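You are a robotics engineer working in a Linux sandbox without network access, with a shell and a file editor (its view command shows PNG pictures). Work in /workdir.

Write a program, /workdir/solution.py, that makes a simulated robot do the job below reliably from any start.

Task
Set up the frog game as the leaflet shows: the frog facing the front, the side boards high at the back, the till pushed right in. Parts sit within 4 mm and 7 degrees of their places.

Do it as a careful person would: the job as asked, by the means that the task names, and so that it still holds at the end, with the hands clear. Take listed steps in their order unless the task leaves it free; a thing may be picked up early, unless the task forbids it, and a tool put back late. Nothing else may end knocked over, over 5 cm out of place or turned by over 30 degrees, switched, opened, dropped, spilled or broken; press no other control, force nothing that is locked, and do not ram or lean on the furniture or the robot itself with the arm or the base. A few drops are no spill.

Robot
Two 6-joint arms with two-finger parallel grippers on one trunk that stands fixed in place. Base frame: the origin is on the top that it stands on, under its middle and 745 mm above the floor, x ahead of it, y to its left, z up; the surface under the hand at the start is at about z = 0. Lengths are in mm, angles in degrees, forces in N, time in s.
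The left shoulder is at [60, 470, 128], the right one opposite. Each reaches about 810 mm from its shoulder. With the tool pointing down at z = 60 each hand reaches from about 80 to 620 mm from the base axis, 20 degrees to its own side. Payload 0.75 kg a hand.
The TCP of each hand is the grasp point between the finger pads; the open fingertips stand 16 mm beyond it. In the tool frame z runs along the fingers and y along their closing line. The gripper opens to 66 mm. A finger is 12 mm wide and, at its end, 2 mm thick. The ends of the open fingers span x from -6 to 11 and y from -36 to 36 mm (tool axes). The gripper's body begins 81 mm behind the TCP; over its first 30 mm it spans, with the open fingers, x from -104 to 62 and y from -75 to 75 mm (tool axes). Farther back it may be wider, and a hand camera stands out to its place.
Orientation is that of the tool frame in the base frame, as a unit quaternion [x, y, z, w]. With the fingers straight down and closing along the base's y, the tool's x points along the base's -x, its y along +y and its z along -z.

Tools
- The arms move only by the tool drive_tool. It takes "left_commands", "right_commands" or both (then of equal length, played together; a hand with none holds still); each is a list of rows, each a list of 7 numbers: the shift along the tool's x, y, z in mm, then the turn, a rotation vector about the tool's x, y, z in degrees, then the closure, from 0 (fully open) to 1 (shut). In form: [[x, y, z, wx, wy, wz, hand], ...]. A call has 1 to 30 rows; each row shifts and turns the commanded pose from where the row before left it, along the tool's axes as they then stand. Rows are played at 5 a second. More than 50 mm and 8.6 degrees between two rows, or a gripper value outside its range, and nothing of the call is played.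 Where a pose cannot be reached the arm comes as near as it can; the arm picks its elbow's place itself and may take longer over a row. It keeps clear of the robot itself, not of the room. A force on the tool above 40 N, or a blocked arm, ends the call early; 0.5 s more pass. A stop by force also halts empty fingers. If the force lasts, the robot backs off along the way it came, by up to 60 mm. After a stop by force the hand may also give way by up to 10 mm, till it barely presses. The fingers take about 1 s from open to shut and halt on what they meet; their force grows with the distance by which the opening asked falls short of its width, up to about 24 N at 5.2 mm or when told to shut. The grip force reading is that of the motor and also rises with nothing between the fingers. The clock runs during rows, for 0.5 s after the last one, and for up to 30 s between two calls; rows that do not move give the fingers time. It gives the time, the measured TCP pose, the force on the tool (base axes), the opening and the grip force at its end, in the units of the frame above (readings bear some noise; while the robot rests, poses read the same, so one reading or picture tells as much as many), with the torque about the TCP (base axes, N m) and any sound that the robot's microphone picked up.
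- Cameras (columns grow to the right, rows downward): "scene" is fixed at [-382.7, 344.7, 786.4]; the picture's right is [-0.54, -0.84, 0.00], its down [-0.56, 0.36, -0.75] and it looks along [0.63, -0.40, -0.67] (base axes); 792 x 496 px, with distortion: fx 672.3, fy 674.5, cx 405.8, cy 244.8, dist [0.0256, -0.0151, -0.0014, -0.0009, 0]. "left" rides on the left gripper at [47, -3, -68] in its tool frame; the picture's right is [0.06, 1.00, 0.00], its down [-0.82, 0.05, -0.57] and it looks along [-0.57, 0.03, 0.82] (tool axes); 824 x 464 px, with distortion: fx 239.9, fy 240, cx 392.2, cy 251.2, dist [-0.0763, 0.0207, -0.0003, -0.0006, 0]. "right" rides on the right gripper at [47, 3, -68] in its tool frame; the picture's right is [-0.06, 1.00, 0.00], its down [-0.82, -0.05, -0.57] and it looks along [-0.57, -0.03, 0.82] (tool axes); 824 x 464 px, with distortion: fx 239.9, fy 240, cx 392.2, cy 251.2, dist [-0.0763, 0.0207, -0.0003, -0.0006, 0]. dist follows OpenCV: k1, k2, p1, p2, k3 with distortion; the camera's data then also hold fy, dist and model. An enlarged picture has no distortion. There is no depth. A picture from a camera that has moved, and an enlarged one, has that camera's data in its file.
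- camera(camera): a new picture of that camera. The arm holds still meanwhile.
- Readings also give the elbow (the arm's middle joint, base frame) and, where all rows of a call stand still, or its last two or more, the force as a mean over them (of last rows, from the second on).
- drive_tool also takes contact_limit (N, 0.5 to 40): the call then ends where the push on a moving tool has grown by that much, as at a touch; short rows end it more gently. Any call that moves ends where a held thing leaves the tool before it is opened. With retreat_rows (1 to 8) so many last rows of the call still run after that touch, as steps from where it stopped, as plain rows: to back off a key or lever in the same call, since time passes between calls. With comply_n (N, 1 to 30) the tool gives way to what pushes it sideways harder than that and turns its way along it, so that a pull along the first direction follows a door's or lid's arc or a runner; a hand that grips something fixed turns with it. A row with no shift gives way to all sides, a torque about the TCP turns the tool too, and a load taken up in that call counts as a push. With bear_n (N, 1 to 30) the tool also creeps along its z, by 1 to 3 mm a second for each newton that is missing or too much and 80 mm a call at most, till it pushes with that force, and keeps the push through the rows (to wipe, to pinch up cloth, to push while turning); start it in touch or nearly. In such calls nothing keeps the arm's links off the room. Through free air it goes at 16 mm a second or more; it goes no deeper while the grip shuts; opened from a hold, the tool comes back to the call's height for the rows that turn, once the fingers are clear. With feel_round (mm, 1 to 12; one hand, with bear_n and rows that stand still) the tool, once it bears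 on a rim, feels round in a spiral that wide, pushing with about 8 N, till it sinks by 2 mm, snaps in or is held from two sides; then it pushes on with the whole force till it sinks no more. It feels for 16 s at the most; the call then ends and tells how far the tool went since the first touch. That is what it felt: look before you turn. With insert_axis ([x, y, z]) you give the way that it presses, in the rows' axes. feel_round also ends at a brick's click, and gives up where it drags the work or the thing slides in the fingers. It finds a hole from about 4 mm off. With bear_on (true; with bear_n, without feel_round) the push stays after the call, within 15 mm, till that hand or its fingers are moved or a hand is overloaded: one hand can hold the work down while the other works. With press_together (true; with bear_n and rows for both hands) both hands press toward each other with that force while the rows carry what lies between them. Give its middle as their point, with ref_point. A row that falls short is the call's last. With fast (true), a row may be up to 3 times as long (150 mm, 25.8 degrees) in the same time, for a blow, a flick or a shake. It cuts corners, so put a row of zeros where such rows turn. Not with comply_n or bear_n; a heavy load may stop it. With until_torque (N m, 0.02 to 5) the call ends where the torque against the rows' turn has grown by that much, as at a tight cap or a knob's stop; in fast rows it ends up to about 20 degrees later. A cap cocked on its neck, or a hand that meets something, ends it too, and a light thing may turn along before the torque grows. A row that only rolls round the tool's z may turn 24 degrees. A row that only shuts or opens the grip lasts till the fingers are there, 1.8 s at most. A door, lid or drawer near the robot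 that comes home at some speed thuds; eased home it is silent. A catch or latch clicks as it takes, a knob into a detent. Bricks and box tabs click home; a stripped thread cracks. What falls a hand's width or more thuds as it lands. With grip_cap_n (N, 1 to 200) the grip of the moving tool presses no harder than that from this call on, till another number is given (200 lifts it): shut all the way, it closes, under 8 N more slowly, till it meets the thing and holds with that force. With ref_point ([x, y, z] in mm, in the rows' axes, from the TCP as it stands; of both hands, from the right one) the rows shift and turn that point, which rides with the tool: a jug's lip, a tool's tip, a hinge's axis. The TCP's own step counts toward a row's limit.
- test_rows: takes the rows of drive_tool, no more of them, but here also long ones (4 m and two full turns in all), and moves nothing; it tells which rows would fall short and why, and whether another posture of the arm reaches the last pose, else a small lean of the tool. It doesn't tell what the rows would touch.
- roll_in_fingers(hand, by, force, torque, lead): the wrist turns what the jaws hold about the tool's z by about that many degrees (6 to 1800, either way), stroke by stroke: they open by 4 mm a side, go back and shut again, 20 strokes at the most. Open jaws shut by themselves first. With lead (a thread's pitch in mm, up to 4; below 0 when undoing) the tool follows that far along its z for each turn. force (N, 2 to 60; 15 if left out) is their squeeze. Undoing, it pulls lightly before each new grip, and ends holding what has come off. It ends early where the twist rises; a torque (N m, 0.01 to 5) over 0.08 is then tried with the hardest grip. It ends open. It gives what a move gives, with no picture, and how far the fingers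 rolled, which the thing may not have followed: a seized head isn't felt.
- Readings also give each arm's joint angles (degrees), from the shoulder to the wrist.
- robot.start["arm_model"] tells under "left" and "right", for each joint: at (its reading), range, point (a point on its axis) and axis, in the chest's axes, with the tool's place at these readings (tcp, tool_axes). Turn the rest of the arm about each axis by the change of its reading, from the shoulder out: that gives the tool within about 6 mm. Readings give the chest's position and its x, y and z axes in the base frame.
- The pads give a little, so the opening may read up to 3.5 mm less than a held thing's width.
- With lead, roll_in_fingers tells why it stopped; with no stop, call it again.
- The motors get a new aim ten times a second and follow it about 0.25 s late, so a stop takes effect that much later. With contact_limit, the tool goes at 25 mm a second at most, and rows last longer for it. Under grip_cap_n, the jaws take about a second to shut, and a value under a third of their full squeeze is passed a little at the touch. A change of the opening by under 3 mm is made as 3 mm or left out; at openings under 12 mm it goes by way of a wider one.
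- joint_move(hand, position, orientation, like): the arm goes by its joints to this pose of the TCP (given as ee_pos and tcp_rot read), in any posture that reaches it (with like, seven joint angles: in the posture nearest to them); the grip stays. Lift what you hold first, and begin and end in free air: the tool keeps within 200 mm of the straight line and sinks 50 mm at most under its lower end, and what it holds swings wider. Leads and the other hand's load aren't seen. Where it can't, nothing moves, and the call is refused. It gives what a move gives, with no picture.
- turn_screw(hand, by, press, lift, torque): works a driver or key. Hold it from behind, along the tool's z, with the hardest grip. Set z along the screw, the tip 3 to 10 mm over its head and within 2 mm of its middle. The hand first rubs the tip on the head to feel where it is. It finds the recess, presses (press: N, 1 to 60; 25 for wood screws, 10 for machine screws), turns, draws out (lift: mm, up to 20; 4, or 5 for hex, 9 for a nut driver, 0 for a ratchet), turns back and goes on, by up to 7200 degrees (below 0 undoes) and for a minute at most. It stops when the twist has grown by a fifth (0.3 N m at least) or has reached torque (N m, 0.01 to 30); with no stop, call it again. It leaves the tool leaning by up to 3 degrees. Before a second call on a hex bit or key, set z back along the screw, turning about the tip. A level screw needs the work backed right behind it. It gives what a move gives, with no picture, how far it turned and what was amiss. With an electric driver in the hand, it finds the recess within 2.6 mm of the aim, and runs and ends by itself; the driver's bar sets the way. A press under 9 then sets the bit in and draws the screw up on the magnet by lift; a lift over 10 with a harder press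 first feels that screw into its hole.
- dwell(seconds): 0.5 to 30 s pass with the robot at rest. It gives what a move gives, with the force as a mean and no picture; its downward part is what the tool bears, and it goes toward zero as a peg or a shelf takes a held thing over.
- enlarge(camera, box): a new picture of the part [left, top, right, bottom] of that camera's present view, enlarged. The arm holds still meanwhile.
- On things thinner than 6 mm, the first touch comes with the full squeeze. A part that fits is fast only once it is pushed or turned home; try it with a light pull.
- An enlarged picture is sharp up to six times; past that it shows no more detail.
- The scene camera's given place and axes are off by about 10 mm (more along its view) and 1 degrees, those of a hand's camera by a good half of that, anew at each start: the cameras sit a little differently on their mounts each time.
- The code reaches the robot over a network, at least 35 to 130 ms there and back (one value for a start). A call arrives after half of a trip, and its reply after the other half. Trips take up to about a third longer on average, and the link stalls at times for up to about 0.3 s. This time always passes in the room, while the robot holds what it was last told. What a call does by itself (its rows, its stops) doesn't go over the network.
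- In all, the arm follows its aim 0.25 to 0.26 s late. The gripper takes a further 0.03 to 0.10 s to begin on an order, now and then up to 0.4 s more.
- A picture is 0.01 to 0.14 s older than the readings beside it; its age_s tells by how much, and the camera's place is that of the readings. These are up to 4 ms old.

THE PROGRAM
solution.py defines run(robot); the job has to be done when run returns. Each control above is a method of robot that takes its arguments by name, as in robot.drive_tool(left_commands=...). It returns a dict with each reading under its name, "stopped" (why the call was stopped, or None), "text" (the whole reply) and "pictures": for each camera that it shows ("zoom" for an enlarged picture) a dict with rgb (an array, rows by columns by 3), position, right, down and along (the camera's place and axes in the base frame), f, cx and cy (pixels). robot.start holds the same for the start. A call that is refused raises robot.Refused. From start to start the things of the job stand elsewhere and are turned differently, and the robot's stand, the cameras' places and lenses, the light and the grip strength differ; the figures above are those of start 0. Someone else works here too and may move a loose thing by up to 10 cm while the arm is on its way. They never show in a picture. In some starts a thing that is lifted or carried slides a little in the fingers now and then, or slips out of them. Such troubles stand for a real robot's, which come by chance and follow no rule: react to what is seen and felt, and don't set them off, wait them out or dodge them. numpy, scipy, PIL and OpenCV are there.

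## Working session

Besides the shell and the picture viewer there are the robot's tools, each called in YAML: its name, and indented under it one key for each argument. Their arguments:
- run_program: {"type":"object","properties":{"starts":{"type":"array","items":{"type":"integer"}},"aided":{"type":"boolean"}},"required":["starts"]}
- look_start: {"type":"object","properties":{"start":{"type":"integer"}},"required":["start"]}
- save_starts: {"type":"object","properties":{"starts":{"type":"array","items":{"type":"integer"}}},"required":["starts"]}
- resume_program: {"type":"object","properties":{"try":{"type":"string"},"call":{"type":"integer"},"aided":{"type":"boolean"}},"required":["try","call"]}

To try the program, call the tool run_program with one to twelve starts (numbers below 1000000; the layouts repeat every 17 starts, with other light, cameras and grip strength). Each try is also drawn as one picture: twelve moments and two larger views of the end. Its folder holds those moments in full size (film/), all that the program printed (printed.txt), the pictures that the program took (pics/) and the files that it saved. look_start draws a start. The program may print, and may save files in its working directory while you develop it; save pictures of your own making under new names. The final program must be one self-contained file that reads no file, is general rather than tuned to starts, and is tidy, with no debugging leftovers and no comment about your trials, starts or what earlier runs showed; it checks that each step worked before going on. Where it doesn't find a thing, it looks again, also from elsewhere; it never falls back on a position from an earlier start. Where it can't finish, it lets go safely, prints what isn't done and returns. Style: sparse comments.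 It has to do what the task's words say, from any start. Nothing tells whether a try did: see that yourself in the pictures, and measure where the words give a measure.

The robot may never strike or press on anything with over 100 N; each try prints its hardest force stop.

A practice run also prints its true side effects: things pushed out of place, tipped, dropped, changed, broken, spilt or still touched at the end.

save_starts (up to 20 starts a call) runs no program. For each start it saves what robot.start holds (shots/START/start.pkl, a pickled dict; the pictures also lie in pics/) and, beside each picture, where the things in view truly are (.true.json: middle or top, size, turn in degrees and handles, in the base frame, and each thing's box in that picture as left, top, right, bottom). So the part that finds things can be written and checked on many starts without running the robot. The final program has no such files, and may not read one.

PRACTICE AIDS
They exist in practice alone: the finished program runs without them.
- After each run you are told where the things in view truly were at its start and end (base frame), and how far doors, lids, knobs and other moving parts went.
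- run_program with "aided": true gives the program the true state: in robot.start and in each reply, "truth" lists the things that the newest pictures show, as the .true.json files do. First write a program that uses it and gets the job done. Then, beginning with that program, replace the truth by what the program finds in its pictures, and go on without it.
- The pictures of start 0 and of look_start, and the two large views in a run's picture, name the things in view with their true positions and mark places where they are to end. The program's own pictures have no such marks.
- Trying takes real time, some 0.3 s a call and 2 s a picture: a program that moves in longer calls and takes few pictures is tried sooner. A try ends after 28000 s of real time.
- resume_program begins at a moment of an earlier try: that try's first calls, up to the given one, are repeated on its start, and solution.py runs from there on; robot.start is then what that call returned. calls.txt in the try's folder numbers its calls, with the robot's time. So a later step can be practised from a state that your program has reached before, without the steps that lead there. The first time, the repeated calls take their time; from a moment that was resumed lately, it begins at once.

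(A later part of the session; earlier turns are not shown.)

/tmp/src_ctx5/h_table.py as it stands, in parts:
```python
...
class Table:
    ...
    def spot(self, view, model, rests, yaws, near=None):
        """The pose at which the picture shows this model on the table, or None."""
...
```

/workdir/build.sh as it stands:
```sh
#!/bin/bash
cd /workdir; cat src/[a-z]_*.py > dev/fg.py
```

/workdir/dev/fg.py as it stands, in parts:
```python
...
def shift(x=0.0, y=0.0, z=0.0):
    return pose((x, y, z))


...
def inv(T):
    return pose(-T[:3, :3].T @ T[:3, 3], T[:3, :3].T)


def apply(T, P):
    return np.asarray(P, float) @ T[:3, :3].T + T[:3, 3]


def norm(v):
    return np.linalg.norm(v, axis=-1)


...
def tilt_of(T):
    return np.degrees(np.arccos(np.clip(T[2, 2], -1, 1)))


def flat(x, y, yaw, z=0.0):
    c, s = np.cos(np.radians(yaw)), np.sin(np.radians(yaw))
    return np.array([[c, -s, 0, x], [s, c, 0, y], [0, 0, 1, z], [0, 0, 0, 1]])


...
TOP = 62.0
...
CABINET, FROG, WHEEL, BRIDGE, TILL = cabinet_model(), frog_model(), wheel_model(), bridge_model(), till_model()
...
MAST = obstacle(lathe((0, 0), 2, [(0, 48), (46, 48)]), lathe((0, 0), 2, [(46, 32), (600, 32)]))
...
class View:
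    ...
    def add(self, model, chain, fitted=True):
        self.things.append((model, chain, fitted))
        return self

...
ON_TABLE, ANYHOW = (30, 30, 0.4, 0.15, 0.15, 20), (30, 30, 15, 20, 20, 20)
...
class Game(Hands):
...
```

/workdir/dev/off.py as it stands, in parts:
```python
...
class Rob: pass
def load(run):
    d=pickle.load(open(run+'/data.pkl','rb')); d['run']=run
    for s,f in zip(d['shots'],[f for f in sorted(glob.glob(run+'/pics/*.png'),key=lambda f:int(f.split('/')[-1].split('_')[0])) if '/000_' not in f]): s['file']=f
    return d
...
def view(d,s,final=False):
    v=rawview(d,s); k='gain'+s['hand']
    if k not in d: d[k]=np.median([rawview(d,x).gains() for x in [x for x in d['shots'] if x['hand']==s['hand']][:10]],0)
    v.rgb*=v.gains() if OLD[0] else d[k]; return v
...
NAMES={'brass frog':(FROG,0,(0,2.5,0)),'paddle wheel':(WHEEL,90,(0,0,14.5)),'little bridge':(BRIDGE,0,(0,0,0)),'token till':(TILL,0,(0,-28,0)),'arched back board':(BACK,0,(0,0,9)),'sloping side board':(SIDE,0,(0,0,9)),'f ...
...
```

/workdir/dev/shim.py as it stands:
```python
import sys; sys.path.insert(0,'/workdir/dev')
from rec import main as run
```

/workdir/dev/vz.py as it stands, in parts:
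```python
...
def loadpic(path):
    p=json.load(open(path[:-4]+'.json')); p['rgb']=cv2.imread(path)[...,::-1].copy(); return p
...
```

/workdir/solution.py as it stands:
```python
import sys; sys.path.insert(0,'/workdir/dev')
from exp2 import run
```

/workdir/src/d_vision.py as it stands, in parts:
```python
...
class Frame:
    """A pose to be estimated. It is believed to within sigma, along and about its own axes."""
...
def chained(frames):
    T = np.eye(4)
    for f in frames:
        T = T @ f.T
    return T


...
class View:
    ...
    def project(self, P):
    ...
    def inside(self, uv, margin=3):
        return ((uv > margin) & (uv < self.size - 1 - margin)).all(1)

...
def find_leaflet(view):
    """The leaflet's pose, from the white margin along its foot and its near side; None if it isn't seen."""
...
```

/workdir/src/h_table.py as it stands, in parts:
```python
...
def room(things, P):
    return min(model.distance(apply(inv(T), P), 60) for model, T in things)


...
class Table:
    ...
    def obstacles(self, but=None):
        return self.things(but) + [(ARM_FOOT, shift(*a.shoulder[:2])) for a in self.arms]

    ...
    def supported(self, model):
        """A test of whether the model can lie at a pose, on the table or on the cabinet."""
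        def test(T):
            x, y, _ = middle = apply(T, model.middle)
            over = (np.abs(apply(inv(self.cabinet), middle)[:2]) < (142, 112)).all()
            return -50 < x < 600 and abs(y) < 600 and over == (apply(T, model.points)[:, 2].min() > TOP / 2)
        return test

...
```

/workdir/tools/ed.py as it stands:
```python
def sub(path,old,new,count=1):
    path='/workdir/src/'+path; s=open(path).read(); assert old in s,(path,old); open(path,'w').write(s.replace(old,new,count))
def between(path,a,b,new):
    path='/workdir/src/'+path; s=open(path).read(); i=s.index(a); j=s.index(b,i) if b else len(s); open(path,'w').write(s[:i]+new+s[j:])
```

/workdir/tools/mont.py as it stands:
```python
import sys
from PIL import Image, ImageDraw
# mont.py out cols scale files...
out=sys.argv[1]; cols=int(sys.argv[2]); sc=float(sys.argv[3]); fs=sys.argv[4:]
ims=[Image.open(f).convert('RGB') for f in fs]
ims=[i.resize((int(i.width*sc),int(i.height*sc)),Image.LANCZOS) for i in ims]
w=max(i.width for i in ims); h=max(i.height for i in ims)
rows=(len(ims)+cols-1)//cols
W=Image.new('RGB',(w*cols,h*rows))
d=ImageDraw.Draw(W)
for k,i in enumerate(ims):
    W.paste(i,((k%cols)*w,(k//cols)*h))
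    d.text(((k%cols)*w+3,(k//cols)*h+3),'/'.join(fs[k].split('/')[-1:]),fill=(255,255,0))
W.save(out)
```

run_program:
  starts: [548,550,552,555,557,560,561,563]
  aided: true

```text
start 548: the program ran to its end; ended at 2521 s after 1577 calls; force stops 0; side effects: none; picture: runs/032_start548/film.png
truly, at the start (base frame, mm): frog game cabinet middle [199.0, -40.0, 48.0], turned -91.0 degrees; arched back board middle [400.0, 191.0, 66.0], turned 27.0 degrees; sloping side board middle [362.0, 266.0, 46.0], turned 27.0 degrees; little bridge middle [270.0, -295.0, 19.0], turned -68.0 degrees; sloping side board middle [381.0, 228.0, 46.0], turned 27.0 degrees; little bridge middle [344.0, -381.0, 19.0], turned -110.0 degrees; brass frog middle [375.0, -282.0, 29.0], turned -61.0 degrees; paddle wheel middle [253.0, -445.0, 15.0], turned -14.0 degrees; token till middle [158.0, -308.0, 21.0], turned -105.0 degrees; board rest middle [381.0, 228.0, 12.0], turned -63.0 degrees; game leaflet middle [537.0, -456.0, 133.0], turned -91.0 degrees
truly, at the end (base frame, mm): frog game cabinet middle [199.0, -41.0, 48.0], turned -92.0 degrees; arched back board middle [413.0, 189.0, 66.0], turned 32.0 degrees; sloping side board middle [293.0, 392.0, 3.0], turned 1.0 degrees; little bridge middle [141.0, 46.0, 81.0], turned 88.0 degrees; sloping side board middle [387.0, 223.0, 46.0], turned 32.0 degrees; little bridge middle [137.0, -125.0, 81.0], turned 88.0 degrees; brass frog middle [232.0, -43.0, 91.0], turned -92.0 degrees; paddle wheel middle [253.0, -445.0, 15.0], turned -14.0 degrees; token till middle [145.0, -331.0, 21.0], turned -128.0 degrees; board rest middle [387.0, 223.0, 12.0], turned -58.0 degrees; game leaflet middle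 [537.0, -456.0, 133.0], turned -91.0 degrees; brass polish tin middle [585.0, 465.0, 55.0], turned -77.0 degrees
Not in place: paddle wheel, left bridge, back board, right side board, left side board, till
2882 s real

start 550: the program ran to its end; ended at 1703 s after 838 calls; force stops 6, the hardest at 58 N; side effects: none; picture: runs/032_start550/film.png
truly, at the start (base frame, mm): frog game cabinet middle [225.0, 16.0, 48.0], turned -82.0 degrees; arched back board middle [306.0, 236.0, 66.0], turned -10.0 degrees; sloping side board middle [320.0, 319.0, 46.0], turned -10.0 degrees; little bridge middle [235.0, -341.0, 19.0], turned -90.0 degrees; sloping side board middle [313.0, 277.0, 46.0], turned -10.0 degrees; little bridge middle [301.0, -348.0, 19.0], turned -63.0 degrees; brass frog middle [319.0, -244.0, 29.0], turned -99.0 degrees; paddle wheel middle [158.0, -340.0, 15.0], turned -15.0 degrees; token till middle [103.0, -226.0, 21.0], turned -83.0 degrees; board rest middle [313.0, 277.0, 12.0], turned -100.0 degrees; game leaflet middle [475.0, -392.0, 133.0], turned -90.0 degrees
truly, at the end (base frame, mm): frog game cabinet middle [225.0, 16.0, 48.0], turned -82.0 degrees; arched back board middle [306.0, 236.0, 66.0], turned -10.0 degrees; sloping side board middle [207.0, 146.0, 100.0], turned 8.0 degrees; little bridge middle [257.0, -373.0, 9.0], turned -138.0 degrees; sloping side board middle [313.0, 278.0, 46.0], turned -10.0 degrees; little bridge middle [244.0, -508.0, 9.0], turned -20.0 degrees; brass frog middle [258.0, 21.0, 91.0], turned -82.0 degrees; paddle wheel middle [158.0, -340.0, 15.0], turned -15.0 degrees; token till middle [103.0, -226.0, 21.0], turned -82.0 degrees; board rest middle [313.0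, 278.0, 12.0], turned -100.0 degrees; game leaflet middle [475.0, -392.0, 133.0], turned -90.0 degrees; brass polish tin middle [515.0, 520.0, 55.0], turned -80.0 degrees
Not in place: paddle wheel, left bridge, right bridge, back board, right side board, till
1501 s real

start 552: the program ran to its end; ended at 2378 s after 1087 calls; force stops 0; side effects: none; picture: runs/032_start552/film.png
truly, at the start (base frame, mm): frog game cabinet middle [186.0, -78.0, 48.0], turned -92.0 degrees; arched back board middle [229.0, 171.0, 66.0], turned -14.0 degrees; sloping side board middle [248.0, 252.0, 46.0], turned -14.0 degrees; little bridge middle [115.0, -328.0, 19.0], turned -73.0 degrees; sloping side board middle [239.0, 212.0, 46.0], turned -14.0 degrees; little bridge middle [326.0, -455.0, 19.0], turned -90.0 degrees; brass frog middle [421.0, -231.0, 29.0], turned -83.0 degrees; paddle wheel middle [267.0, -502.0, 15.0], turned 5.0 degrees; token till middle [262.0, -310.0, 21.0], turned -80.0 degrees; board rest middle [239.0, 212.0, 12.0], turned -104.0 degrees; game leaflet middle [495.0, -502.0, 133.0], turned -90.0 degrees; brass polish tin middle [515.0, 420.0, 55.0], turned -80.0 degrees
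truly, at the end (base frame, mm): frog game cabinet middle [186.0, -78.0, 48.0], turned -92.0 degrees; arched back board middle [229.0, 171.0, 66.0], turned -14.0 degrees; sloping side board middle [192.0, 53.0, 100.0], turned -2.0 degrees; little bridge middle [190.0, -401.0, 9.0], turned -58.0 degrees; sloping side board middle [239.0, 212.0, 46.0], turned -14.0 degrees; little bridge middle [284.0, -416.0, 9.0], turned 19.0 degrees; brass frog middle [418.0, -268.0, 22.0], turned -1.0 degrees; paddle wheel middle [267.0, -502.0, 15.0], turned 3.0 degrees; token till middle [262.0, -310.0, 21.0], turned -80.0 degrees; board rest middle [239.0, 212.0, 12.0], turned -104.0 degrees; game leaflet middle [495.0, -502.0, 133.0], turned -90.0 degrees; brass polish tin middle [515.0, 420.0, 55.0], turned -80.0 degrees
Not in place: frog, paddle wheel, left bridge, right bridge, back board, right side board, till
2000 s real

start 555: the program ran to its end; ended at 818 s after 440 calls; force stops 0; side effects: none; picture: runs/032_start555/film.png
truly, at the start (base frame, mm): frog game cabinet middle [234.0, -32.0, 48.0], turned -73.0 degrees; arched back board middle [405.0, 237.0, 66.0], turned -8.0 degrees; sloping side board middle [417.0, 320.0, 46.0], turned -8.0 degrees; little bridge middle [352.0, -303.0, 19.0], turned -84.0 degrees; sloping side board middle [411.0, 279.0, 46.0], turned -8.0 degrees; little bridge middle [413.0, -412.0, 19.0], turned -63.0 degrees; brass frog middle [423.0, -252.0, 29.0], turned -74.0 degrees; paddle wheel middle [291.0, -461.0, 15.0], turned 23.0 degrees; token till middle [230.0, -316.0, 21.0], turned -95.0 degrees; board rest middle [411.0, 279.0, 12.0], turned -98.0 degrees
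truly, at the end (base frame, mm): frog game cabinet middle [234.0, -32.0, 48.0], turned -73.0 degrees; arched back board middle [405.0, 237.0, 66.0], turned -8.0 degrees; sloping side board middle [197.0, 94.0, 100.0], turned 17.0 degrees; little bridge middle [337.0, -250.0, 9.0], turned -128.0 degrees; sloping side board middle [411.0, 279.0, 46.0], turned -8.0 degrees; little bridge middle [152.0, 33.0, 81.0], turned 107.0 degrees; brass frog middle [265.0, -22.0, 91.0], turned -72.0 degrees; paddle wheel middle [291.0, -461.0, 15.0], turned 23.0 degrees; token till middle [230.0, -316.0, 21.0], turned -95.0 degrees; board rest middle [411.0, 279.0, 12.0], turned -98.0 degrees; game leaflet middle [589.0, -456.0, 133.0], turned -91.0 degrees; brass polish tin middle [615.0, 470.0, 55.0], turned -80.0 degrees
Not in place: paddle wheel, right bridge, back board, right side board, till
744 s real

start 557: the program ran to its end; ended at 2166 s after 1059 calls; force stops 4, the hardest at 50 N; side effects: none; picture: runs/032_start557/film.png
truly, at the start (base frame, mm): frog game cabinet middle [200.0, -7.0, 48.0], turned -87.0 degrees; arched back board middle [257.0, 225.0, 66.0], turned 26.0 degrees; sloping side board middle [221.0, 300.0, 46.0], turned 26.0 degrees; little bridge middle [198.0, -278.0, 19.0], turned -103.0 degrees; sloping side board middle [239.0, 263.0, 46.0], turned 26.0 degrees; little bridge middle [323.0, -460.0, 19.0], turned -98.0 degrees; brass frog middle [337.0, -277.0, 29.0], turned -113.0 degrees; paddle wheel middle [201.0, -438.0, 15.0], turned 27.0 degrees; token till middle [84.0, -295.0, 21.0], turned -115.0 degrees; board rest middle [239.0, 263.0, 12.0], turned -64.0 degrees; game leaflet middle [519.0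, -440.0, 133.0], turned -89.0 degrees
truly, at the end (base frame, mm): frog game cabinet middle [200.0, -7.0, 48.0], turned -87.0 degrees; arched back board middle [257.0, 225.0, 66.0], turned 25.0 degrees; sloping side board middle [194.0, 123.0, 100.0], turned 3.0 degrees; little bridge middle [144.0, -95.0, 81.0], turned -87.0 degrees; sloping side board middle [239.0, 263.0, 46.0], turned 25.0 degrees; little bridge middle [229.0, -535.0, 9.0], turned -83.0 degrees; brass frog middle [233.0, -6.0, 91.0], turned -87.0 degrees; paddle wheel middle [201.0, -438.0, 15.0], turned 27.0 degrees; token till middle [85.0, -295.0, 21.0], turned -115.0 degrees; board rest middle [239.0, 263.0, 12.0], turned -65.0 degrees; game leaflet middle [519.0, -440.0, 133.0], turned -89.0 degrees; brass polish tin middle [578.0, 477.0, 55.0], turned -80.0 degrees
Not in place: paddle wheel, left bridge, back board, right side board, till
1882 s real

start 560: the program ran to its end; ended at 1363 s after 674 calls; force stops 0; side effects: none; picture: runs/032_start560/film.png
truly, at the start (base frame, mm): frog game cabinet middle [201.0, -62.0, 48.0], turned -87.0 degrees; arched back board middle [356.0, 202.0, 66.0], turned 8.0 degrees; sloping side board middle [345.0, 285.0, 46.0], turned 8.0 degrees; little bridge middle [402.0, -327.0, 19.0], turned -94.0 degrees; sloping side board middle [350.0, 244.0, 46.0], turned 8.0 degrees; little bridge middle [302.0, -317.0, 19.0], turned -104.0 degrees; brass frog middle [384.0, -237.0, 29.0], turned -85.0 degrees; paddle wheel middle [250.0, -445.0, 15.0], turned 33.0 degrees; token till middle [180.0, -308.0, 21.0], turned -73.0 degrees; board rest middle [350.0, 244.0, 12.0], turned -82.0 degrees; game leaflet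 middle [543.0, -454.0, 133.0], turned -88.0 degrees
truly, at the end (base frame, mm): frog game cabinet middle [201.0, -62.0, 48.0], turned -87.0 degrees; arched back board middle [356.0, 203.0, 66.0], turned 8.0 degrees; sloping side board middle [195.0, 69.0, 100.0], turned 3.0 degrees; little bridge middle [145.0, -150.0, 81.0], turned -87.0 degrees; sloping side board middle [350.0, 245.0, 46.0], turned 8.0 degrees; little bridge middle [137.0, 21.0, 81.0], turned -88.0 degrees; brass frog middle [234.0, -60.0, 91.0], turned -87.0 degrees; paddle wheel middle [250.0, -445.0, 15.0], turned 33.0 degrees; token till middle [180.0, -308.0, 21.0], turned -73.0 degrees; board rest middle [350.0, 245.0, 12.0], turned -82.0 degrees; game leaflet middle [544.0, -454.0, 133.0], turned -89.0 degrees; brass polish tin middle [565.0, 470.0, 55.0], turned -80.0 degrees
Not in place: paddle wheel, back board, right side board, till
1331 s real

start 561: the program ran to its end; ended at 1697 s after 836 calls; force stops 0; side effects: none; picture: runs/032_start561/film.png
truly, at the start (base frame, mm): frog game cabinet middle [198.0, -11.0, 48.0], turned -83.0 degrees; arched back board middle [277.0, 202.0, 66.0], turned 3.0 degrees; sloping side board middle [273.0, 286.0, 46.0], turned 3.0 degrees; little bridge middle [305.0, -323.0, 19.0], turned -124.0 degrees; sloping side board middle [275.0, 244.0, 46.0], turned 3.0 degrees; little bridge middle [325.0, -454.0, 19.0], turned -64.0 degrees; brass frog middle [340.0, -219.0, 29.0], turned -60.0 degrees; paddle wheel middle [270.0, -449.0, 15.0], turned -2.0 degrees; token till middle [80.0, -266.0, 21.0], turned -128.0 degrees; board rest middle [275.0, 244.0, 12.0], turned -87.0 degrees; game leaflet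 middle [518.0, -433.0, 133.0], turned -86.0 degrees; brass polish tin middle [565.0, 470.0, 55.0], turned -80.0 degrees
truly, at the end (base frame, mm): frog game cabinet middle [198.0, -11.0, 48.0], turned -83.0 degrees; arched back board middle [277.0, 204.0, 66.0], turned 3.0 degrees; sloping side board middle [183.0, 118.0, 100.0], turned 7.0 degrees; little bridge middle [180.0, -308.0, 9.0], turned -82.0 degrees; sloping side board middle [275.0, 246.0, 46.0], turned 3.0 degrees; little bridge middle [149.0, -102.0, 81.0], turned -83.0 degrees; brass frog middle [231.0, -7.0, 91.0], turned -83.0 degrees; paddle wheel middle [268.0, -448.0, 15.0], turned -6.0 degrees; token till middle [80.0, -266.0, 21.0], turned -128.0 degrees; board rest middle [275.0, 246.0, 12.0], turned -87.0 degrees; game leaflet middle [518.0, -433.0, 133.0], turned -86.0 degrees; brass polish tin middle [565.0, 470.0, 55.0], turned -80.0 degrees
Not in place: paddle wheel, left bridge, back board, right side board, till
1549 s real

start 563: the program ran to its end; ended at 2262 s after 1122 calls; force stops 5, the hardest at 52 N; side effects: none; picture: runs/032_start563/film.png
truly, at the start (base frame, mm): frog game cabinet middle [229.0, -12.0, 48.0], turned -71.0 degrees; arched back board middle [342.0, 241.0, 66.0], turned -20.0 degrees; sloping side board middle [370.0, 320.0, 46.0], turned -20.0 degrees; little bridge middle [290.0, -332.0, 19.0], turned -82.0 degrees; sloping side board middle [356.0, 280.0, 46.0], turned -20.0 degrees; little bridge middle [328.0, -440.0, 19.0], turned -87.0 degrees; brass frog middle [363.0, -259.0, 29.0], turned -55.0 degrees; paddle wheel middle [208.0, -468.0, 15.0], turned -14.0 degrees; token till middle [157.0, -292.0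, 21.0], turned -77.0 degrees; board rest middle [356.0, 280.0, 12.0], turned -110.0 degrees; game leaflet middle [544.0, -418.0, 133.0], turned -91.0 degrees; brass polish tin middle [565.0, 470.0, 55.0], turned -80.0 degrees
truly, at the end (base frame, mm): frog game cabinet middle [230.0, -15.0, 48.0], turned -70.0 degrees; arched back board middle [342.0, 241.0, 66.0], turned -20.0 degrees; sloping side board middle [248.0, 446.0, 3.0], turned -115.0 degrees; little bridge middle [243.0, -245.0, 9.0], turned -115.0 degrees; sloping side board middle [356.0, 280.0, 46.0], turned -20.0 degrees; little bridge middle [202.0, -115.0, 81.0], turned 110.0 degrees; brass frog middle [261.0, -4.0, 91.0], turned -70.0 degrees; paddle wheel middle [208.0, -468.0, 15.0], turned -14.0 degrees; token till middle [155.0, -293.0, 21.0], turned -76.0 degrees; board rest middle [356.0, 280.0, 12.0], turned -110.0 degrees; game leaflet middle [546.0, -419.0, 133.0], turned -92.0 degrees; brass polish tin middle [565.0, 470.0, 55.0], turned -80.0 degrees
Not in place: paddle wheel, left bridge, back board, right side board, left side board, till
2126 s real
```

```bash
cd /workdir; cp dev/shim.py solution.py; for r in runs/032_*; do echo "=== ${r#runs/032_start}"; grep -E "^(=====|TROUBLE|plan|set down|sits|grasp off)" $r/log.txt | sed -E 's/ +/ /g; s/the right arm was stopped: (stopped in row [0-9]+ \(right hand\): )?//; s/; the commanded.*//; s/\(the readings.*//' | awk '/^=====/{ if ($0!=last) printf "\n%s: ", substr($0,7); last=$0; next} /^plan/{n=NF; c=0; for(i=1;i<=NF;i++) if($i=="right"||$i=="left") c=$(i-1); printf "P(%d,w%s) ",c,$n; next} /^set down/{for(i=3;i<=NF;i++) if($i ~ /^[0-9]+$/){printf "SD%s ",$i;break}; next} /^sits/{next} /^grasp off/{printf "g%s ",$NF; next} {sub(/TROUBLE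 /,""); sub(/the (left |right )?(bridge|frog|side board) /,""); printf "<%s> ", substr($0,1,32)}'; echo; done
```

```text
=== 548

frog: P(3,w54) g53.6 <TOPPLED frog> P(25,w54) g53.6 
left bridge: P(1,w18) g14.4 <TOPPLED left bridge> <was not found> <was not found> P(238,w45) P(247,w45) g4.8 <was not gripped> P(217,w18) <is not where it was> P(391,w45) g43.8 <is not where it should be> 
right bridge: P(0,w18) g14.4 <TOPPLED right bridge> P(61,w45) P(70,w45) g43.8 <is not where it should be> 
left side board: P(12,w6) g4.8 SD39 <TOPPLED board> P(141,w56) g56.0 <does not go in> <does not go in> <does not go in> <does not go in> <does not go in> SD0 
=== 550

frog: P(2,w54) g53.6 <TOPPLED frog> P(2,w54) g53.6 
left bridge: P(7,w18) g15.4 <TOPPLED left bridge> <was not found> P(208,w18) <the left arm was stopped: stoppe> P(216,w18) <the left arm was stopped: stoppe> P(227,w18) <the left arm was stopped: stoppe> P(231,w18) <the left arm was stopped: stoppe> 
right bridge: P(0,w18) g14.2 <TOPPLED right bridge> P(79,w45) <the force on the tool passed its> P(144,w45) <is not where it was> <was not found> <was not found> P(197,w45) <is not where it was> 
left side board: P(12,w6) g4.9 SD39 <TOPPLED board> P(141,w56) g56.0 P(115,w6) g4.9 P(11,w6) g4.9 
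=== 552

frog: P(31,w56) g57.9 <TOPPLED frog> P(1533,w56) <the right arm has no free way> P(1558,w56) <the right arm has no free way> P(1583,w56) <the right arm has no free way> P(1608,w56) <the right arm has no free way> P(1633,w56) <the right arm has no free way> 
left bridge: P(0,w18) g14.2 <TOPPLED left bridge> <was not found> <was not found> P(205,w45) P(200,w45) g44.5 SD18 <there is no grasp for the left b> <there is no grasp for the left b> <there is no grasp for the left b> 
right bridge: P(3,w18) g14.6 <TOPPLED right bridge> <was not found> <was not found> <was not found> <was not found> <was not found> 
left side board: P(12,w6) g4.9 SD39 <TOPPLED board> P(141,w56) g56.6 P(115,w6) g4.9 P(22,w6) g4.9 
=== 555

frog: P(3,w54) g53.8 <TOPPLED frog> P(229,w56) g55.7 SD48 P(27,w54) g54.1 
left bridge: P(0,w18) g14.4 <TOPPLED left bridge> P(1,w18) g14.4 
right bridge: <there is no grasp for the right > <there is no grasp for the right > <there is no grasp for the right > <there is no grasp for the right > <there is no grasp for the right > <there is no grasp for the right > 
left side board: P(12,w6) g4.8 SD39 <TOPPLED board> P(141,w56) g56.0 P(115,w6) g4.8 P(13,w6) g4.8 
=== 557

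frog: P(1,w54) g53.6 <TOPPLED frog> P(207,w56) g55.6 SD30 P(19,w54) g53.6 <the held thing left the tool> P(26,w54) g53.6 
left bridge: P(4,w18) g14.6 <TOPPLED left bridge> <was not found> <was not found> <was not found> <was not found> P(46,w18) <the left arm was stopped: stoppe> 
right bridge: P(12,w18) g14.3 <TOPPLED right bridge> <was not found> P(132,w45) <the force on the tool passed its> P(114,w45) <the force on the tool passed its> P(156,w45) <the force on the tool passed its> P(194,w45) g44.0 SD21 P(0,w18) g13.9 
left side board: P(12,w6) g4.8 SD39 <TOPPLED board> P(141,w56) g55.8 P(115,w6) g4.8 P(11,w6) g4.8 
=== 560

frog: P(2,w54) <is not where it was> P(4,w54) g53.7 <TOPPLED frog> P(277,w56) g55.7 SD78 P(216,w56) g55.7 SD39 P(0,w54) g53.7 
left bridge: P(0,w18) g14.1 <TOPPLED left bridge> P(220,w18) g17.2 SD39 P(0,w18) g14.3 
right bridge: P(1,w18) <is not where it was> P(1,w18) g14.3 <TOPPLED right bridge> P(202,w45) P(193,w45) g44.0 SD18 P(175,w45) <is not where it was> P(117,w45) g44.7 <is not where it should be> SD3 P(2,w18) g14.1 
left side board: P(12,w6) g4.8 SD39 <TOPPLED board> P(141,w56) g56.1 P(115,w6) g4.8 P(13,w6) g4.8 
=== 561

frog: P(9,w54) g53.7 <TOPPLED frog> P(21,w54) g53.7 
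left bridge: P(3,w18) g14.6 <TOPPLED left bridge> P(206,w18) <is not where it was> <was not found> <was not found> <was not found> <was not found> 
right bridge: P(0,w18) g14.2 <TOPPLED right bridge> P(202,w45) g44.1 SD18 P(0,w18) g14.3 
left side board: P(12,w6) g4.9 SD39 <TOPPLED board> P(141,w56) g56.2 P(115,w6) g4.9 P(11,w6) g4.9 
=== 563

frog: P(0,w54) g53.6 <TOPPLED frog> P(5,w54) g53.6 <the held thing left the tool> P(6,w54) g53.6 
left bridge: P(1,w18) g14.1 <TOPPLED left bridge> <was not found> <was not found> <was not found> <was not found> <was not found> 
right bridge: P(1,w18) g14.4 <TOPPLED right bridge> P(224,w45) P(240,w45) g44.0 SD60 P(165,w45) g44.0 <the right arm does not reach> SD9 P(7,w18) g14.4 
left side board: P(12,w6) g4.8 SD39 <TOPPLED board> P(147,w56) <is not where it was> P(162,w50) g49.6 <the left arm was stopped: stoppe> <the left arm was stopped: stoppe> <the left arm was stopped: stoppe> <the left arm was stopped: stoppe> SD0 <the left arm was stopped: stoppe> 
```

```bash
cd /workdir; for r in 563 561 557; do echo == $r; awk '/TOPPLED left bridge/,/===== right bridge/' runs/032_start$r/log.txt | grep -E "spot|find|plan|refit" | sed 's/array//g; s/  */ /g' | cut -c1-200 | head -12; done; cd dev; python - <<'E'
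from off import *
for r in (563,561,557,550,552,548):
    d=pickle.load(open(f'/workdir/runs/032_start{r}/data.pkl','rb')); last=None
    for s in d['shots']:
        b=sorted([(tuple(t['centre']),t['yaw'],t['tilt']) for t in s['truth'] if 'bridge' in t['name'] and t['tilt']>20])
        if b and b!=last and (last is None or not set(b)<=set(last)): print(r,s['n'],b); last=b
E
```

```text
== 563
 spot [(1.22, ([ 80., -378., 36.]), -24, 135), (1.22, ([ 45., -547., 31.]), -18, 160), (1.21, ([ 83., -371., 27.]), 15, 124), (1.15, ([ 55., -551., 32.]), -14, 168)]
 [ 214 find ] t 432.0
 [ 218 find ] t 432.0
 spot [(1.37, ([ 159., -471., 37.]), 67, 131), (1.28, ([ 161., -484., 37.]), 124, 138), (1.17, ([ 159., -471., 17.]), 90, 9), (1.07, ([ 43., -435., 32.]), 167, 136)]
 [ 223 find ] t 454.6
 [ 227 find ] t 454.6
 spot [(1.24, ([ 153., -458., -9.]), 89, 12), (1.24, ([ 153., -474., 25.]), 89, 129), (1.12, ([ 76., -539., 42.]), 84, 140), (1.09, ([ 32., -472., 26.]), 147, 135)]
 [ 231 find ] t 475.4
 [ 235 find ] t 475.4
 spot [(1.27, ([ 12., -395., 35.]), 65, 128), (1.2, ([135., 467., 14.]), 120, 96), (1.16, ([ 157., -445., 36.]), 107, 113), (1.13, ([ 23., -395., 31.]), 57, 121)]
 [ 239 find ] t 491.1
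 [ 243 find ] t 491.1
== 561
 spot [(1.62, ([ 50., 212., 28.]), 96, 129), (1.35, ([ 37., 267., -3.]), 100, 13), (1.33, ([ 8., -395., 2.]), 45, 13), (1.33, ([ 33., -384., 39.]), -131, 165)]
 [ 190 find ] t 378.5
 [ 194 find ] t 378.5
plan left bridge 206.95 left [-32.17 0. 16.87] [ 103.24 0. -147.45] 18
refit left bridge 0.1 [ 0.46 0.05 -0.4 0.22 -0.04 -0.31]
 [ 200 refit ] t 393.4
 spot [(1.36, ([40., 22., 30.]), 134, 118), (1.29, ([ 13., -110., 36.]), -4, 167), (1.15, ([ 21., -126., -0.]), 86, 6), (1.08, ([ 2., 415., 32.]), 148, 137)]
 [ 210 find ] t 419.5
 [ 214 find ] t 419.5
 spot [(1.33, ([103., 375., 32.]), -23, 126), (1.32, ([107., 388., 41.]), -127, 167), (1.3, ([ 82., 378., 10.]), 2, 9), (1.26, ([ 97., 385., 33.]), -28, 157)]
 [ 219 find ] t 441.7
 [ 223 find ] t 441.7
== 557
 spot [(1.15, ([ 46., -383., 36.]), -142, 121), (1.1, ([ 113., -378., 50.]), 165, 162), (1.04, ([ 150., -507., 41.]), -61, 171), (1.04, ([ 88., -381., 33.]), -168, 132)]
 [ 254 find ] t 484.0
 [ 258 find ] t 484.0
 spot [(1.28, ([ 150., -514., 41.]), 72, 169), (1.07, ([ 132., -406., 38.]), 130, 137), (1.07, ([ 107., -550., 36.]), 98, 125), (1.0, ([ 105., -393., 35.]), -175, 152)]
 [ 263 find ] t 504.6
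 [ 267 find ] t 504.6
 spot [(1.28, ([ 144., -410., 30.]), 121, 167), (1.19, ([ 56., -558., 38.]), 1, 146), (1.15, ([ 88., -551., 32.]), -24, 129), (1.11, ([ 91., -559., 38.]), -15, 166)]
 [ 272 find ] t 527.6
 [ 276 find ] t 527.6
 spot [(1.46, ([ -12., -479., -1.]), 57, 6), (1.31, ([ -11., -485., 33.]), 61, 122), (1.23, ([ -10., -475., 29.]), 56, 122), (1.23, ([ -1., -466., -2.]), 53, 7)]
 [ 280 find ] t 543.1
 [ 284 find ] t 543.1
563 214 [((422.0, -325.0, 9.0), -45.0, 90)]
563 696 [((243.0, -245.0, 9.0), -115.0, 90), ((422.0, -325.0, 9.0), -45.0, 90)]
563 745 [((243.0, -245.0, 9.0), -115.0, 90), ((395.0, -267.0, 9.0), -49.0, 90)]
561 190 [((180.0, -308.0, 9.0), -82.0, 90)]
561 614 [((180.0, -308.0, 9.0), -82.0, 90), ((331.0, -515.0, 9.0), -145.0, 90)]
557 254 [((229.0, -535.0, 9.0), -83.0, 90)]
557 703 [((225.0, -340.0, 9.0), -120.0, 90), ((229.0, -535.0, 9.0), -83.0, 90)]
550 210 [((244.0, -508.0, 9.0), -20.0, 90)]
550 423 [((244.0, -508.0, 9.0), -20.0, 90), ((257.0, -373.0, 9.0), -138.0, 90)]
552 174 [((305.0, -515.0, 9.0), -121.0, 90)]
552 402 [((284.0, -416.0, 9.0), 19.0, 90)]
552 487 [((190.0, -401.0, 9.0), -58.0, 90), ((284.0, -416.0, 9.0), 19.0, 90)]
548 184 [((212.0, -227.0, 9.0), -129.0, 90)]
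548 398 [((208.0, -240.0, 9.0), -102.0, 90)]
548 609 [((241.0, -342.0, 9.0), -92.0, 90)]
```

```bash
cd /workdir; python tools/mont.py /tmp/a.png 2 0.85 runs/032_start563/v/214_find.jpg runs/032_start563/v/218_find.jpg runs/032_start561/v/190_find.jpg runs/032_start561/v/194_find.jpg runs/032_start557/v/254_find.jpg runs/032_start557/v/258_find.jpg
```

```text
(no output)
```

View /tmp/a.png

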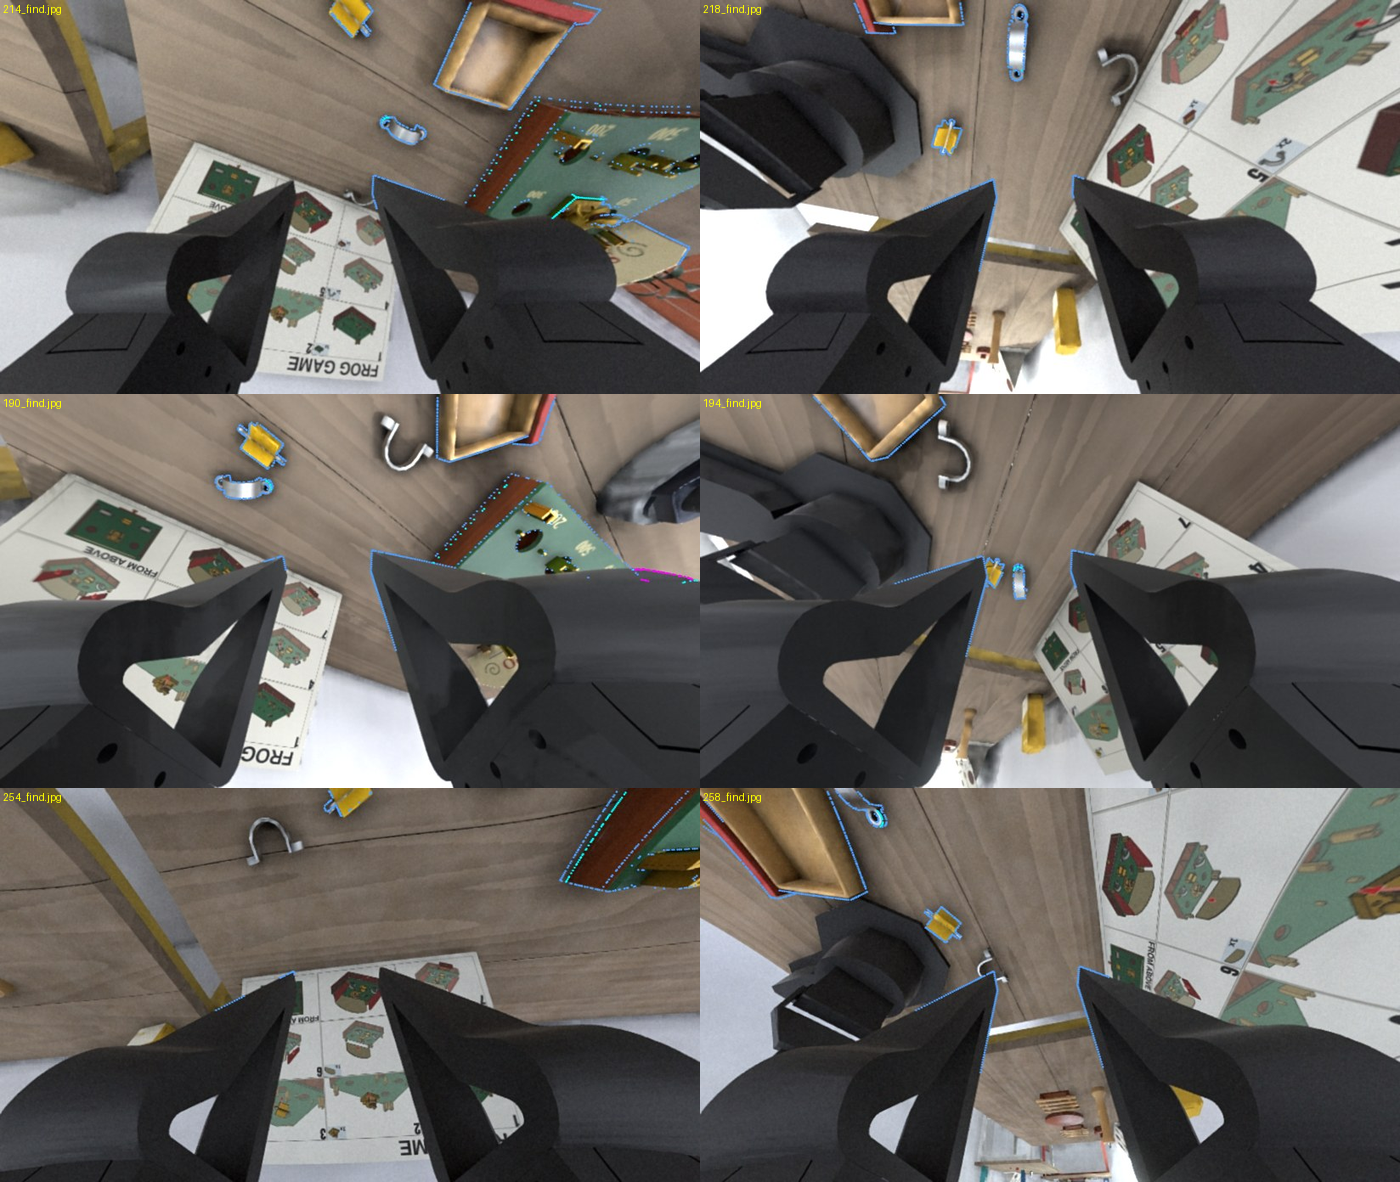

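```bash
cd /workdir/dev; cat > evalfind.py <<'E'
"""replays the searches of run 032: python evalfind.py half [names]"""
import re
from off import *
KEY={'frog':'brass frog','bridge':'little bridge','board':'sloping side board'}
def cases(run):
    d=load(run); shots={s['n']:s for s in d['shots']}; cur=''; pend=[]; out=[]; sv=[]
    for l in open(run+'/log.txt'):
        if l.startswith('====='): cur=l[6:].strip()
        elif l.startswith('  spot'): pend=[]; out.append((cur,pend))
        elif l.startswith('   [') and ' find ' in l: pend.append(shots[int(l.split()[1])])
        elif l.startswith('   [') and ' survey ' in l: sv.append(shots[int(l.split()[1])])
    return d,[c for c in out if len(c[1])],sv
def setup(d,run,sv):
    r=Rob(); r.start=dict(d['start'],pictures={h:loadpic(f"{run}/pics/000_{h}.png") for h in ('left','right')})
    g=Game(r); g.cabinet=d['C']
    for s in sv:
        if g.leaflet is None: g.leaflet=find_leaflet(view(d,s).add(CABINET,[Frame(g.cabinet)],False))
    return g
def known(d,g,S):
    state={}
    for s in d['shots']:
        if s['n']<=S[-1]['n']:
            for name in {t['name'] for t in s['truth']}: state[name]=[t for t in s['truth'] if t['name']==name]
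    c=state['frog game cabinet'][0]; o=np.r_[d['C'][:2,3]-c['centre'][:2],0]
    return state,o
if __name__=='__main__':
  if len(sys.argv)>3: exec(sys.argv[3],fg.__dict__)
  for run in sorted(glob.glob('/workdir/runs/032_*'))[int(sys.argv[1])::2]:
    d,C,sv=cases(run); g=setup(d,run,sv); res=[]; cnt={}
    for name,S in C:
        key=KEY[name.split()[-1]]
        if name.split()[-1] not in sys.argv[2]: continue
        part=[p for p in g.parts if p.name==name][0]; state,o=known(d,g,S)
        tr=[t for t in state[key] if t['tilt']>20]
        V=[view(d,s) for s in S]
        vis=lambda t,v:(lambda P:P[0,2]>50 and v.inside(v.project(P),15)[0] and v.project(P)[0,1]<215)(apply(inv(chained(v.chain)),[t['centre']+o]))
        nv=max([sum(vis(t,v) for v in V) for t in tr],default=0); k=(name,tuple(tuple(t['centre']) for t in tr),nv>0)
        cnt[k]=cnt.get(k,0)+1
        if cnt[k]>(3 if nv else 1): continue
        for p in g.parts: p.lost=True
        things=[(NAMES[n][0],flat(*(o+t['centre'])[:2],t['yaw']+NAMES[n][1])@shift(*NAMES[n][2])@shift(z=TOP*(t['centre'][2]>70))) for n in NAMES if n in state and 'cabinet' not in n for t in state[n] if t['tilt']<20 and (n!=key or tr or t['centre'][2]>70)]
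        for v in V:
            for m,T in things+g.obstacles()[:None if getattr(fg,'FEET',1) else -2]: v.add(m,[Frame(T)],False)
        rests=[shift(z=z)@T for z in (0,TOP+3) for T in part.tumbles]; L=[]
        fg.log=lambda *a: L.append(a[1])
        T=spot(V,part.model,rests,part.yaws,g.supported(part.model),ANYHOW)
        if T is None: r='none'
        else:
            t=min(state[key],key=lambda t:norm(apply(T,part.model.middle)-o-t['centre'])); e=norm(apply(T,part.model.middle)-o-t['centre'])
            r='ok' if e<9 and abs(tilt_of(T)-t['tilt'])<8 else f'BAD({e:.0f},{tilt_of(T):.0f}/{t["tilt"]})'
        print(run[-3:],S[0]['n'],name,'seen by',nv if tr else 'up',r,[(a,int(d_)) for a,b,c_,d_ in L[-1][:2]],flush=True)
E
cd ..; cat > /tmp/e.py <<'E'
from ed import *
sub('h_table.py','''            return -50 < x < 600 and abs(y) < 600 and over ==''','''            free = room(self.obstacles()[-2:] + [(MAST, np.eye(4))], np.array([(x, y, 10)])) > 0
            return free and -50 < x < 600 and abs(y) < 600 and over ==''')
E
PYTHONPATH=tools python /tmp/e.py; ./build.sh; cd dev; export OMP_NUM_THREADS=1; time (timeout 570 python evalfind.py 0 bridge > /tmp/o1 2>&1 & timeout 570 python evalfind.py 1 bridge > /tmp/o2 2>&1; wait); cat /tmp/o1 /tmp/o2
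```

```text
548 184 left bridge seen by 2 ok [(1.96, 89), (1.93, 89)]
548 193 left bridge seen by 2 ok [(1.73, 97), (1.71, 98)]
548 201 left bridge seen by 2 BAD(10,93/90) [(1.97, 93), (1.9, 90)]
548 219 left bridge seen by 0 none [(1.13, 132), (1.09, 86)]
548 398 left bridge seen by 2 BAD(8,73/90) [(1.86, 73), (1.82, 71)]
548 407 left bridge seen by 2 BAD(13,89/90) [(1.71, 89), (1.7, 89)]
548 415 left bridge seen by 2 none [(1.51, 88), (1.44, 91)]
548 432 left bridge seen by 0 none [(1.41, 27), (1.24, 100)]
548 609 right bridge seen by 2 BAD(14,94/90) [(1.81, 94), (1.8, 94)]
548 673 right bridge seen by up none []
552 174 left bridge seen by 2 ok [(1.84, 92), (1.04, 162)]
552 182 left bridge seen by 2 BAD(2,81/90) [(1.89, 81), (1.14, 7)]
552 190 left bridge seen by 2 BAD(4,72/90) [(1.78, 72)]
552 199 left bridge seen by 0 none []
552 402 left bridge seen by 2 none [(1.55, 99), (1.45, 174)]
552 411 left bridge seen by 2 ok [(1.62, 88), (1.55, 88)]
552 419 left bridge seen by 2 ok [(1.65, 93), (0.99, 167)]
552 435 left bridge seen by 0 none [(1.26, 9), (1.25, 168)]
552 487 right bridge seen by 1 none [(1.35, 91), (1.26, 92)]
552 496 right bridge seen by 2 none [(1.39, 95), (1.26, 158)]
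552 506 right bridge seen by 1 none [(1.34, 7), (1.29, 13)]
552 548 right bridge seen by 0 none [(0.81, 123), (0.69, 134)]
557 254 left bridge seen by 2 ok [(1.66, 90), (1.66, 89)]
557 263 left bridge seen by 2 ok [(1.64, 89), (0.62, 133)]
557 272 left bridge seen by 2 ok [(1.71, 87), (1.69, 87)]
557 280 left bridge seen by 0 none [(1.15, 6), (1.11, 177)]
557 703 right bridge seen by 2 ok [(1.7, 89), (1.37, 2)]
557 712 right bridge seen by 2 ok [(1.6, 86), (1.51, 108)]
557 720 right bridge seen by 1 BAD(936,158/90) [(1.57, 158), (1.5, 53)]
557 754 right bridge seen by 0 none []
557 872 right bridge seen by 1 none [(1.14, 167), (1.03, 163)]
561 190 left bridge seen by 2 BAD(14,96/90) [(1.67, 96), (1.63, 129)]
561 210 left bridge seen by 0 none [(1.29, 167), (1.24, 6)]
561 246 left bridge seen by 1 none [(1.43, 6), (1.41, 119)]
561 267 left bridge seen by 1 none [(1.36, 19), (1.34, 29)]
561 614 right bridge seen by 2 ok [(1.98, 85), (1.17, 135)]
561 622 right bridge seen by 2 BAD(2,99/90) [(1.7, 99), (1.66, 98)]
561 648 right bridge seen by 2 none [(1.68, 94), (1.6, 91)]
550 210 left bridge seen by 1 none [(1.48, 109), (1.25, 96)]
550 218 left bridge seen by 1 none [(1.28, 100), (1.26, 99)]
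550 226 left bridge seen by 0 none [(1.29, 137), (1.19, 3)]
550 235 left bridge seen by 2 ok [(1.86, 85), (1.82, 84)]
550 423 right bridge seen by 2 ok [(1.6, 88), (1.56, 88)]
550 431 right bridge seen by 2 ok [(1.6, 87), (1.59, 88)]
550 439 right bridge seen by 2 ok [(1.84, 85), (1.21, 89)]
550 519 right bridge seen by 0 none [(1.37, 3), (1.34, 3)]
555 222 left bridge seen by 2 BAD(3,103/90) [(1.68, 103), (1.66, 103)]
560 278 left bridge seen by 2 BAD(9,139/146) [(2.29, 139), (2.28, 140)]
560 302 left bridge seen by up BAD(9,1/0) [(2.18, 1), (2.14, 5)]
560 365 right bridge seen by up ok [(2.36, 1), (2.36, 2)]
560 396 right bridge seen by 2 ok [(2.09, 82), (2.08, 83)]
560 423 right bridge seen by 2 BAD(9,93/90) [(1.84, 93), (1.82, 93)]
560 442 right bridge seen by 2 BAD(10,88/90) [(2.0, 88), (1.99, 88)]
563 214 left bridge seen by 1 BAD(9,71/90) [(1.8, 71), (1.78, 75)]
563 223 left bridge seen by 1 none [(1.48, 40), (1.48, 77)]
563 231 left bridge seen by 1 none [(1.3, 72), (1.29, 72)]
563 256 left bridge seen by 0 none []
563 696 right bridge seen by 2 none [(1.64, 73), (1.55, 32)]
563 704 right bridge seen by 2 BAD(9,81/90) [(1.92, 81), (1.88, 81)]
563 713 right bridge seen by 2 BAD(8,75/90) [(2.13, 75), (1.71, 86)]
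563 745 right bridge seen by 2 none [(1.86, 76), (1.74, 81)]
563 784 right bridge seen by 2 ok [(1.84, 85), (1.14, 132)]
real	2m34.429s
user	4m18.789s
sys	0m1.403s
```

```bash
cd /workdir; awk '/===== left bridge/,/===== left side/' runs/032_start555/log.txt | grep -E "=====|spot|plan|refit |TROUBLE|sits" | grep -v "^   \[" | sed 's/array//g; s/  */ /g' | cut -c1-200 | head -24; echo; awk '/TOPPLED right bridge/,/===== left side/' runs/032_start557/log.txt | grep -E "spot|plan|refit |STOP|approach" | grep -v "^   \[" | sed 's/array//g; s/  */ /g' | cut -c1-170 | tail -32; echo;  awk '/TOPPLED board/,/xxx/' runs/032_start563/log.txt | grep -E "plan|refit |STOP|meeting|set down" | grep -v "^   \[" | sed 's/array//g; s/  */ /g' | cut -c1-230 | head -14
```

```text
===== left bridge
plan left bridge 0.93 right [ 3. 0. 34.] [0. 0. 0.] 18
refit left bridge 0.86 [ 0.01 0.52 -0.04 -0.01 0. 0.23]
refit left bridge 0.82 [ 0.46 0.2 -0.04 -0.03 0. -0.05]
TROUBLE TOPPLED left bridge
===== left bridge
 spot [(1.99, ([ 411., -398., -2.]), 115, 3), (1.99, ([ 411., -398., -1.]), 116, 5), (1.98, ([ 411., -398., -2.]), 115, 3), (1.53, ([ 400., -395., 52.]), 76, 134)]
sits left bridge [485.91 129.39 -64.26 486.55 121.31 -61.48]
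plan left bridge 1.0 right [-3. 0. 34.] [ -0. -0. -180.] 18
refit left bridge 0.74 [1.2 2.29 1.55 1.72 2.29 0.84]
refit left bridge 0.81 [-0.46 0.21 -0.26 0.06 0.66 0.08]
sits left bridge [0.05 0.37 0.47 0.05 0.52 0.2 ]
===== right bridge
TROUBLE there is no grasp for the right bridge
===== right bridge
TROUBLE there is no grasp for the right bridge
===== right bridge
TROUBLE there is no grasp for the right bridge
===== right bridge
TROUBLE there is no grasp for the right bridge
===== right bridge
TROUBLE there is no grasp for the right bridge
===== right bridge
TROUBLE there is no grasp for the right bridge

 spot [(1.33, ([ 29., 419., 11.]), 121, 92), (1.29, ([ 30., 423., 6.]), 126, 83), (1.24, ([ 21., 381., 4.]), 171, 97), (1.14, ([ 36., 424., 9.]), 139, 85)]
 spot [(1.2, ([164., 449., 40.]), 176, 166), (1.15, ([165., 447., 44.]), -176, 167), (1.13, ([153., 482., 34.]), 107, 143), (1.11, ([ 142., -419., 46.]), -170, 159)]
 spot [(1.08, ([ 24., 396., 33.]), -2, 129), (0.95, ([ 55., 380., -0.]), -5, 12), (0.93, ([ 82., 376., 39.]), 66, 177), (0.89, ([ 52., 380., 1.]), -5, 6)]
 spot [(1.38, ([140., 420., 36.]), 46, 138), (1.28, ([144., 423., 34.]), 59, 134), (1.26, ([155., 458., 33.]), 90, 134), (1.21, ([148., 439., 41.]), -172, 169)]
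 spot [(1.71, ([ 248., -347., 7.]), 58, 87), (1.38, ([ 128., -394., 41.]), 150, 138), (1.31, ([ 114., -389., 40.]), 121, 146), (1.22, ([ 160., -494., 34.]), 105, 128)]
plan right bridge 132.11 right [-0. -7.88 29.53] [-39.04 -39.04 -83.72] 45
refit right bridge 0.67 [-1.69 -2.37 -1.72 -3.25 -0.34 -2.01]
 approach [1.97 0.96 1.1 ]
 approach [0.34 0.23 0.48]
refit right bridge 0.64 [-0.88 0.9 -0.51 0.72 0.4 2.76]
STOP 810 right the right arm was stopped: stopped in row 10 (right hand): the force on the tool passed its limit at 44 N (the readings are from after the stop); the comma
plan right bridge 114.13 right [-0. -7.88 29.53] [-39.04 -39.04 -83.72] 45
refit right bridge 0.66 [0.22 0.43 0.02 0.2 0.07 0.16]
 approach [-0.11 0.43 -0.99]
refit right bridge 0.64 [-0.26 -0.81 -0.17 -1.06 0.04 0.41]
STOP 827 right the right arm was stopped: stopped in row 9 (right hand): the force on the tool passed its limit at 50 N (the readings are from after the stop); the comman
plan right bridge 156.47 right [-0. -7.88 29.53] [-39.04 -39.04 -83.72] 45
refit right bridge 0.66 [-0.1 0.36 -0.08 -0.06 0.09 0.25]
 approach [-0.52 1.2 0.26]
refit right bridge 0.66 [-0.21 -0.43 -0.02 -0.85 0.13 0.54]
STOP 844 right the right arm was stopped: stopped in row 7 (right hand): the force on the tool passed its limit at 40 N (the readings are from after the stop); the comman
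plan right bridge 194.09 right [ 0. -13.05 20.56] [-54.34 54.34 77.6 ] 45
refit right bridge 0.49 [ 0.8 0.21 -0.16 0.33 -0.04 -0.09]
 approach [-0.46 0.14 0.31]
refit right bridge 0.49 [-0.26 -0.45 -0.17 0.33 -0.02 -0.1 ]
 spot [(2.03, ([ 232., -281., 1.]), 59, 1), (1.12, ([ 149., -503., 38.]), 135, 135), (1.12, ([ 89., -375., 33.]), -6, 132), (1.1, ([ 154., -458., 44.]), -47, 170)]
plan right bridge 0.27 right [ 3. 0. 34.] [0. 0. 0.] 18
refit right bridge 0.77 [ 0.62 -1.07 -3.36 0.25 -2.19 -0.16]
 approach [-1.28 -0.17 -0.63]
refit right bridge 0.8 [ 0.31 -0.11 0.62 0.02 1.71 0.13]
 approach [-1.59 -0.62 0.47 -1.82 -0.63 0.44]
 approach [-0.27 -0.72 -0.17 -0.01 -0.71 -0.37]

plan left side board 147.02 left [-24.98 12. 27.67] [ 6.93 123.98 -123.98] 56
refit left side board 0.14 [-0.49 -2.19 0.88 -6.43 0.07 -0.64]
plan left side board 162.92 left [-52.98 12. 24.67] [ 6.93 123.98 -123.98] 50
refit left side board 0.97 [ 0.28 0.81 -1.14 -0.57 -0.26 -0.12]
refit left side board 0.98 [-0.38 -1.04 -0.27 -1.11 -0.05 -0.11]
STOP 935 left the left arm was stopped: stopped in row 12 (left hand): the force on the tool passed its limit at 40 N (the readings are from after the stop); the commanded pose is now the measured one | t: 1959.8 left joints allow
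STOP 977 left the left arm was stopped: stopped in row 11 (left hand): the force on the tool passed its limit at 40 N (the readings are from after the stop); the commanded pose is now the measured one | t: 2025.2 left joints allow
STOP 1059 left the left arm was stopped: stopped in row 12 (left hand): the force on the tool passed its limit at 40 N (the readings are from after the stop); the commanded pose is now the measured one | t: 2142.4 left joints allo
STOP 1102 left the left arm was stopped: stopped in row 15 (left hand): the force on the tool passed its limit at 40 N (the readings are from after the stop); the commanded pose is now the measured one | t: 2211.1 left joints allo
set down left side board 0 [296.4 492.81 14.34]
STOP 1115 left the left arm was stopped: stopped in row 1 (left hand): the force on the tool passed its limit at 52 N (the readings are from after the stop); the commanded pose is now the measured one | t: 2247.5 left joints allow
```

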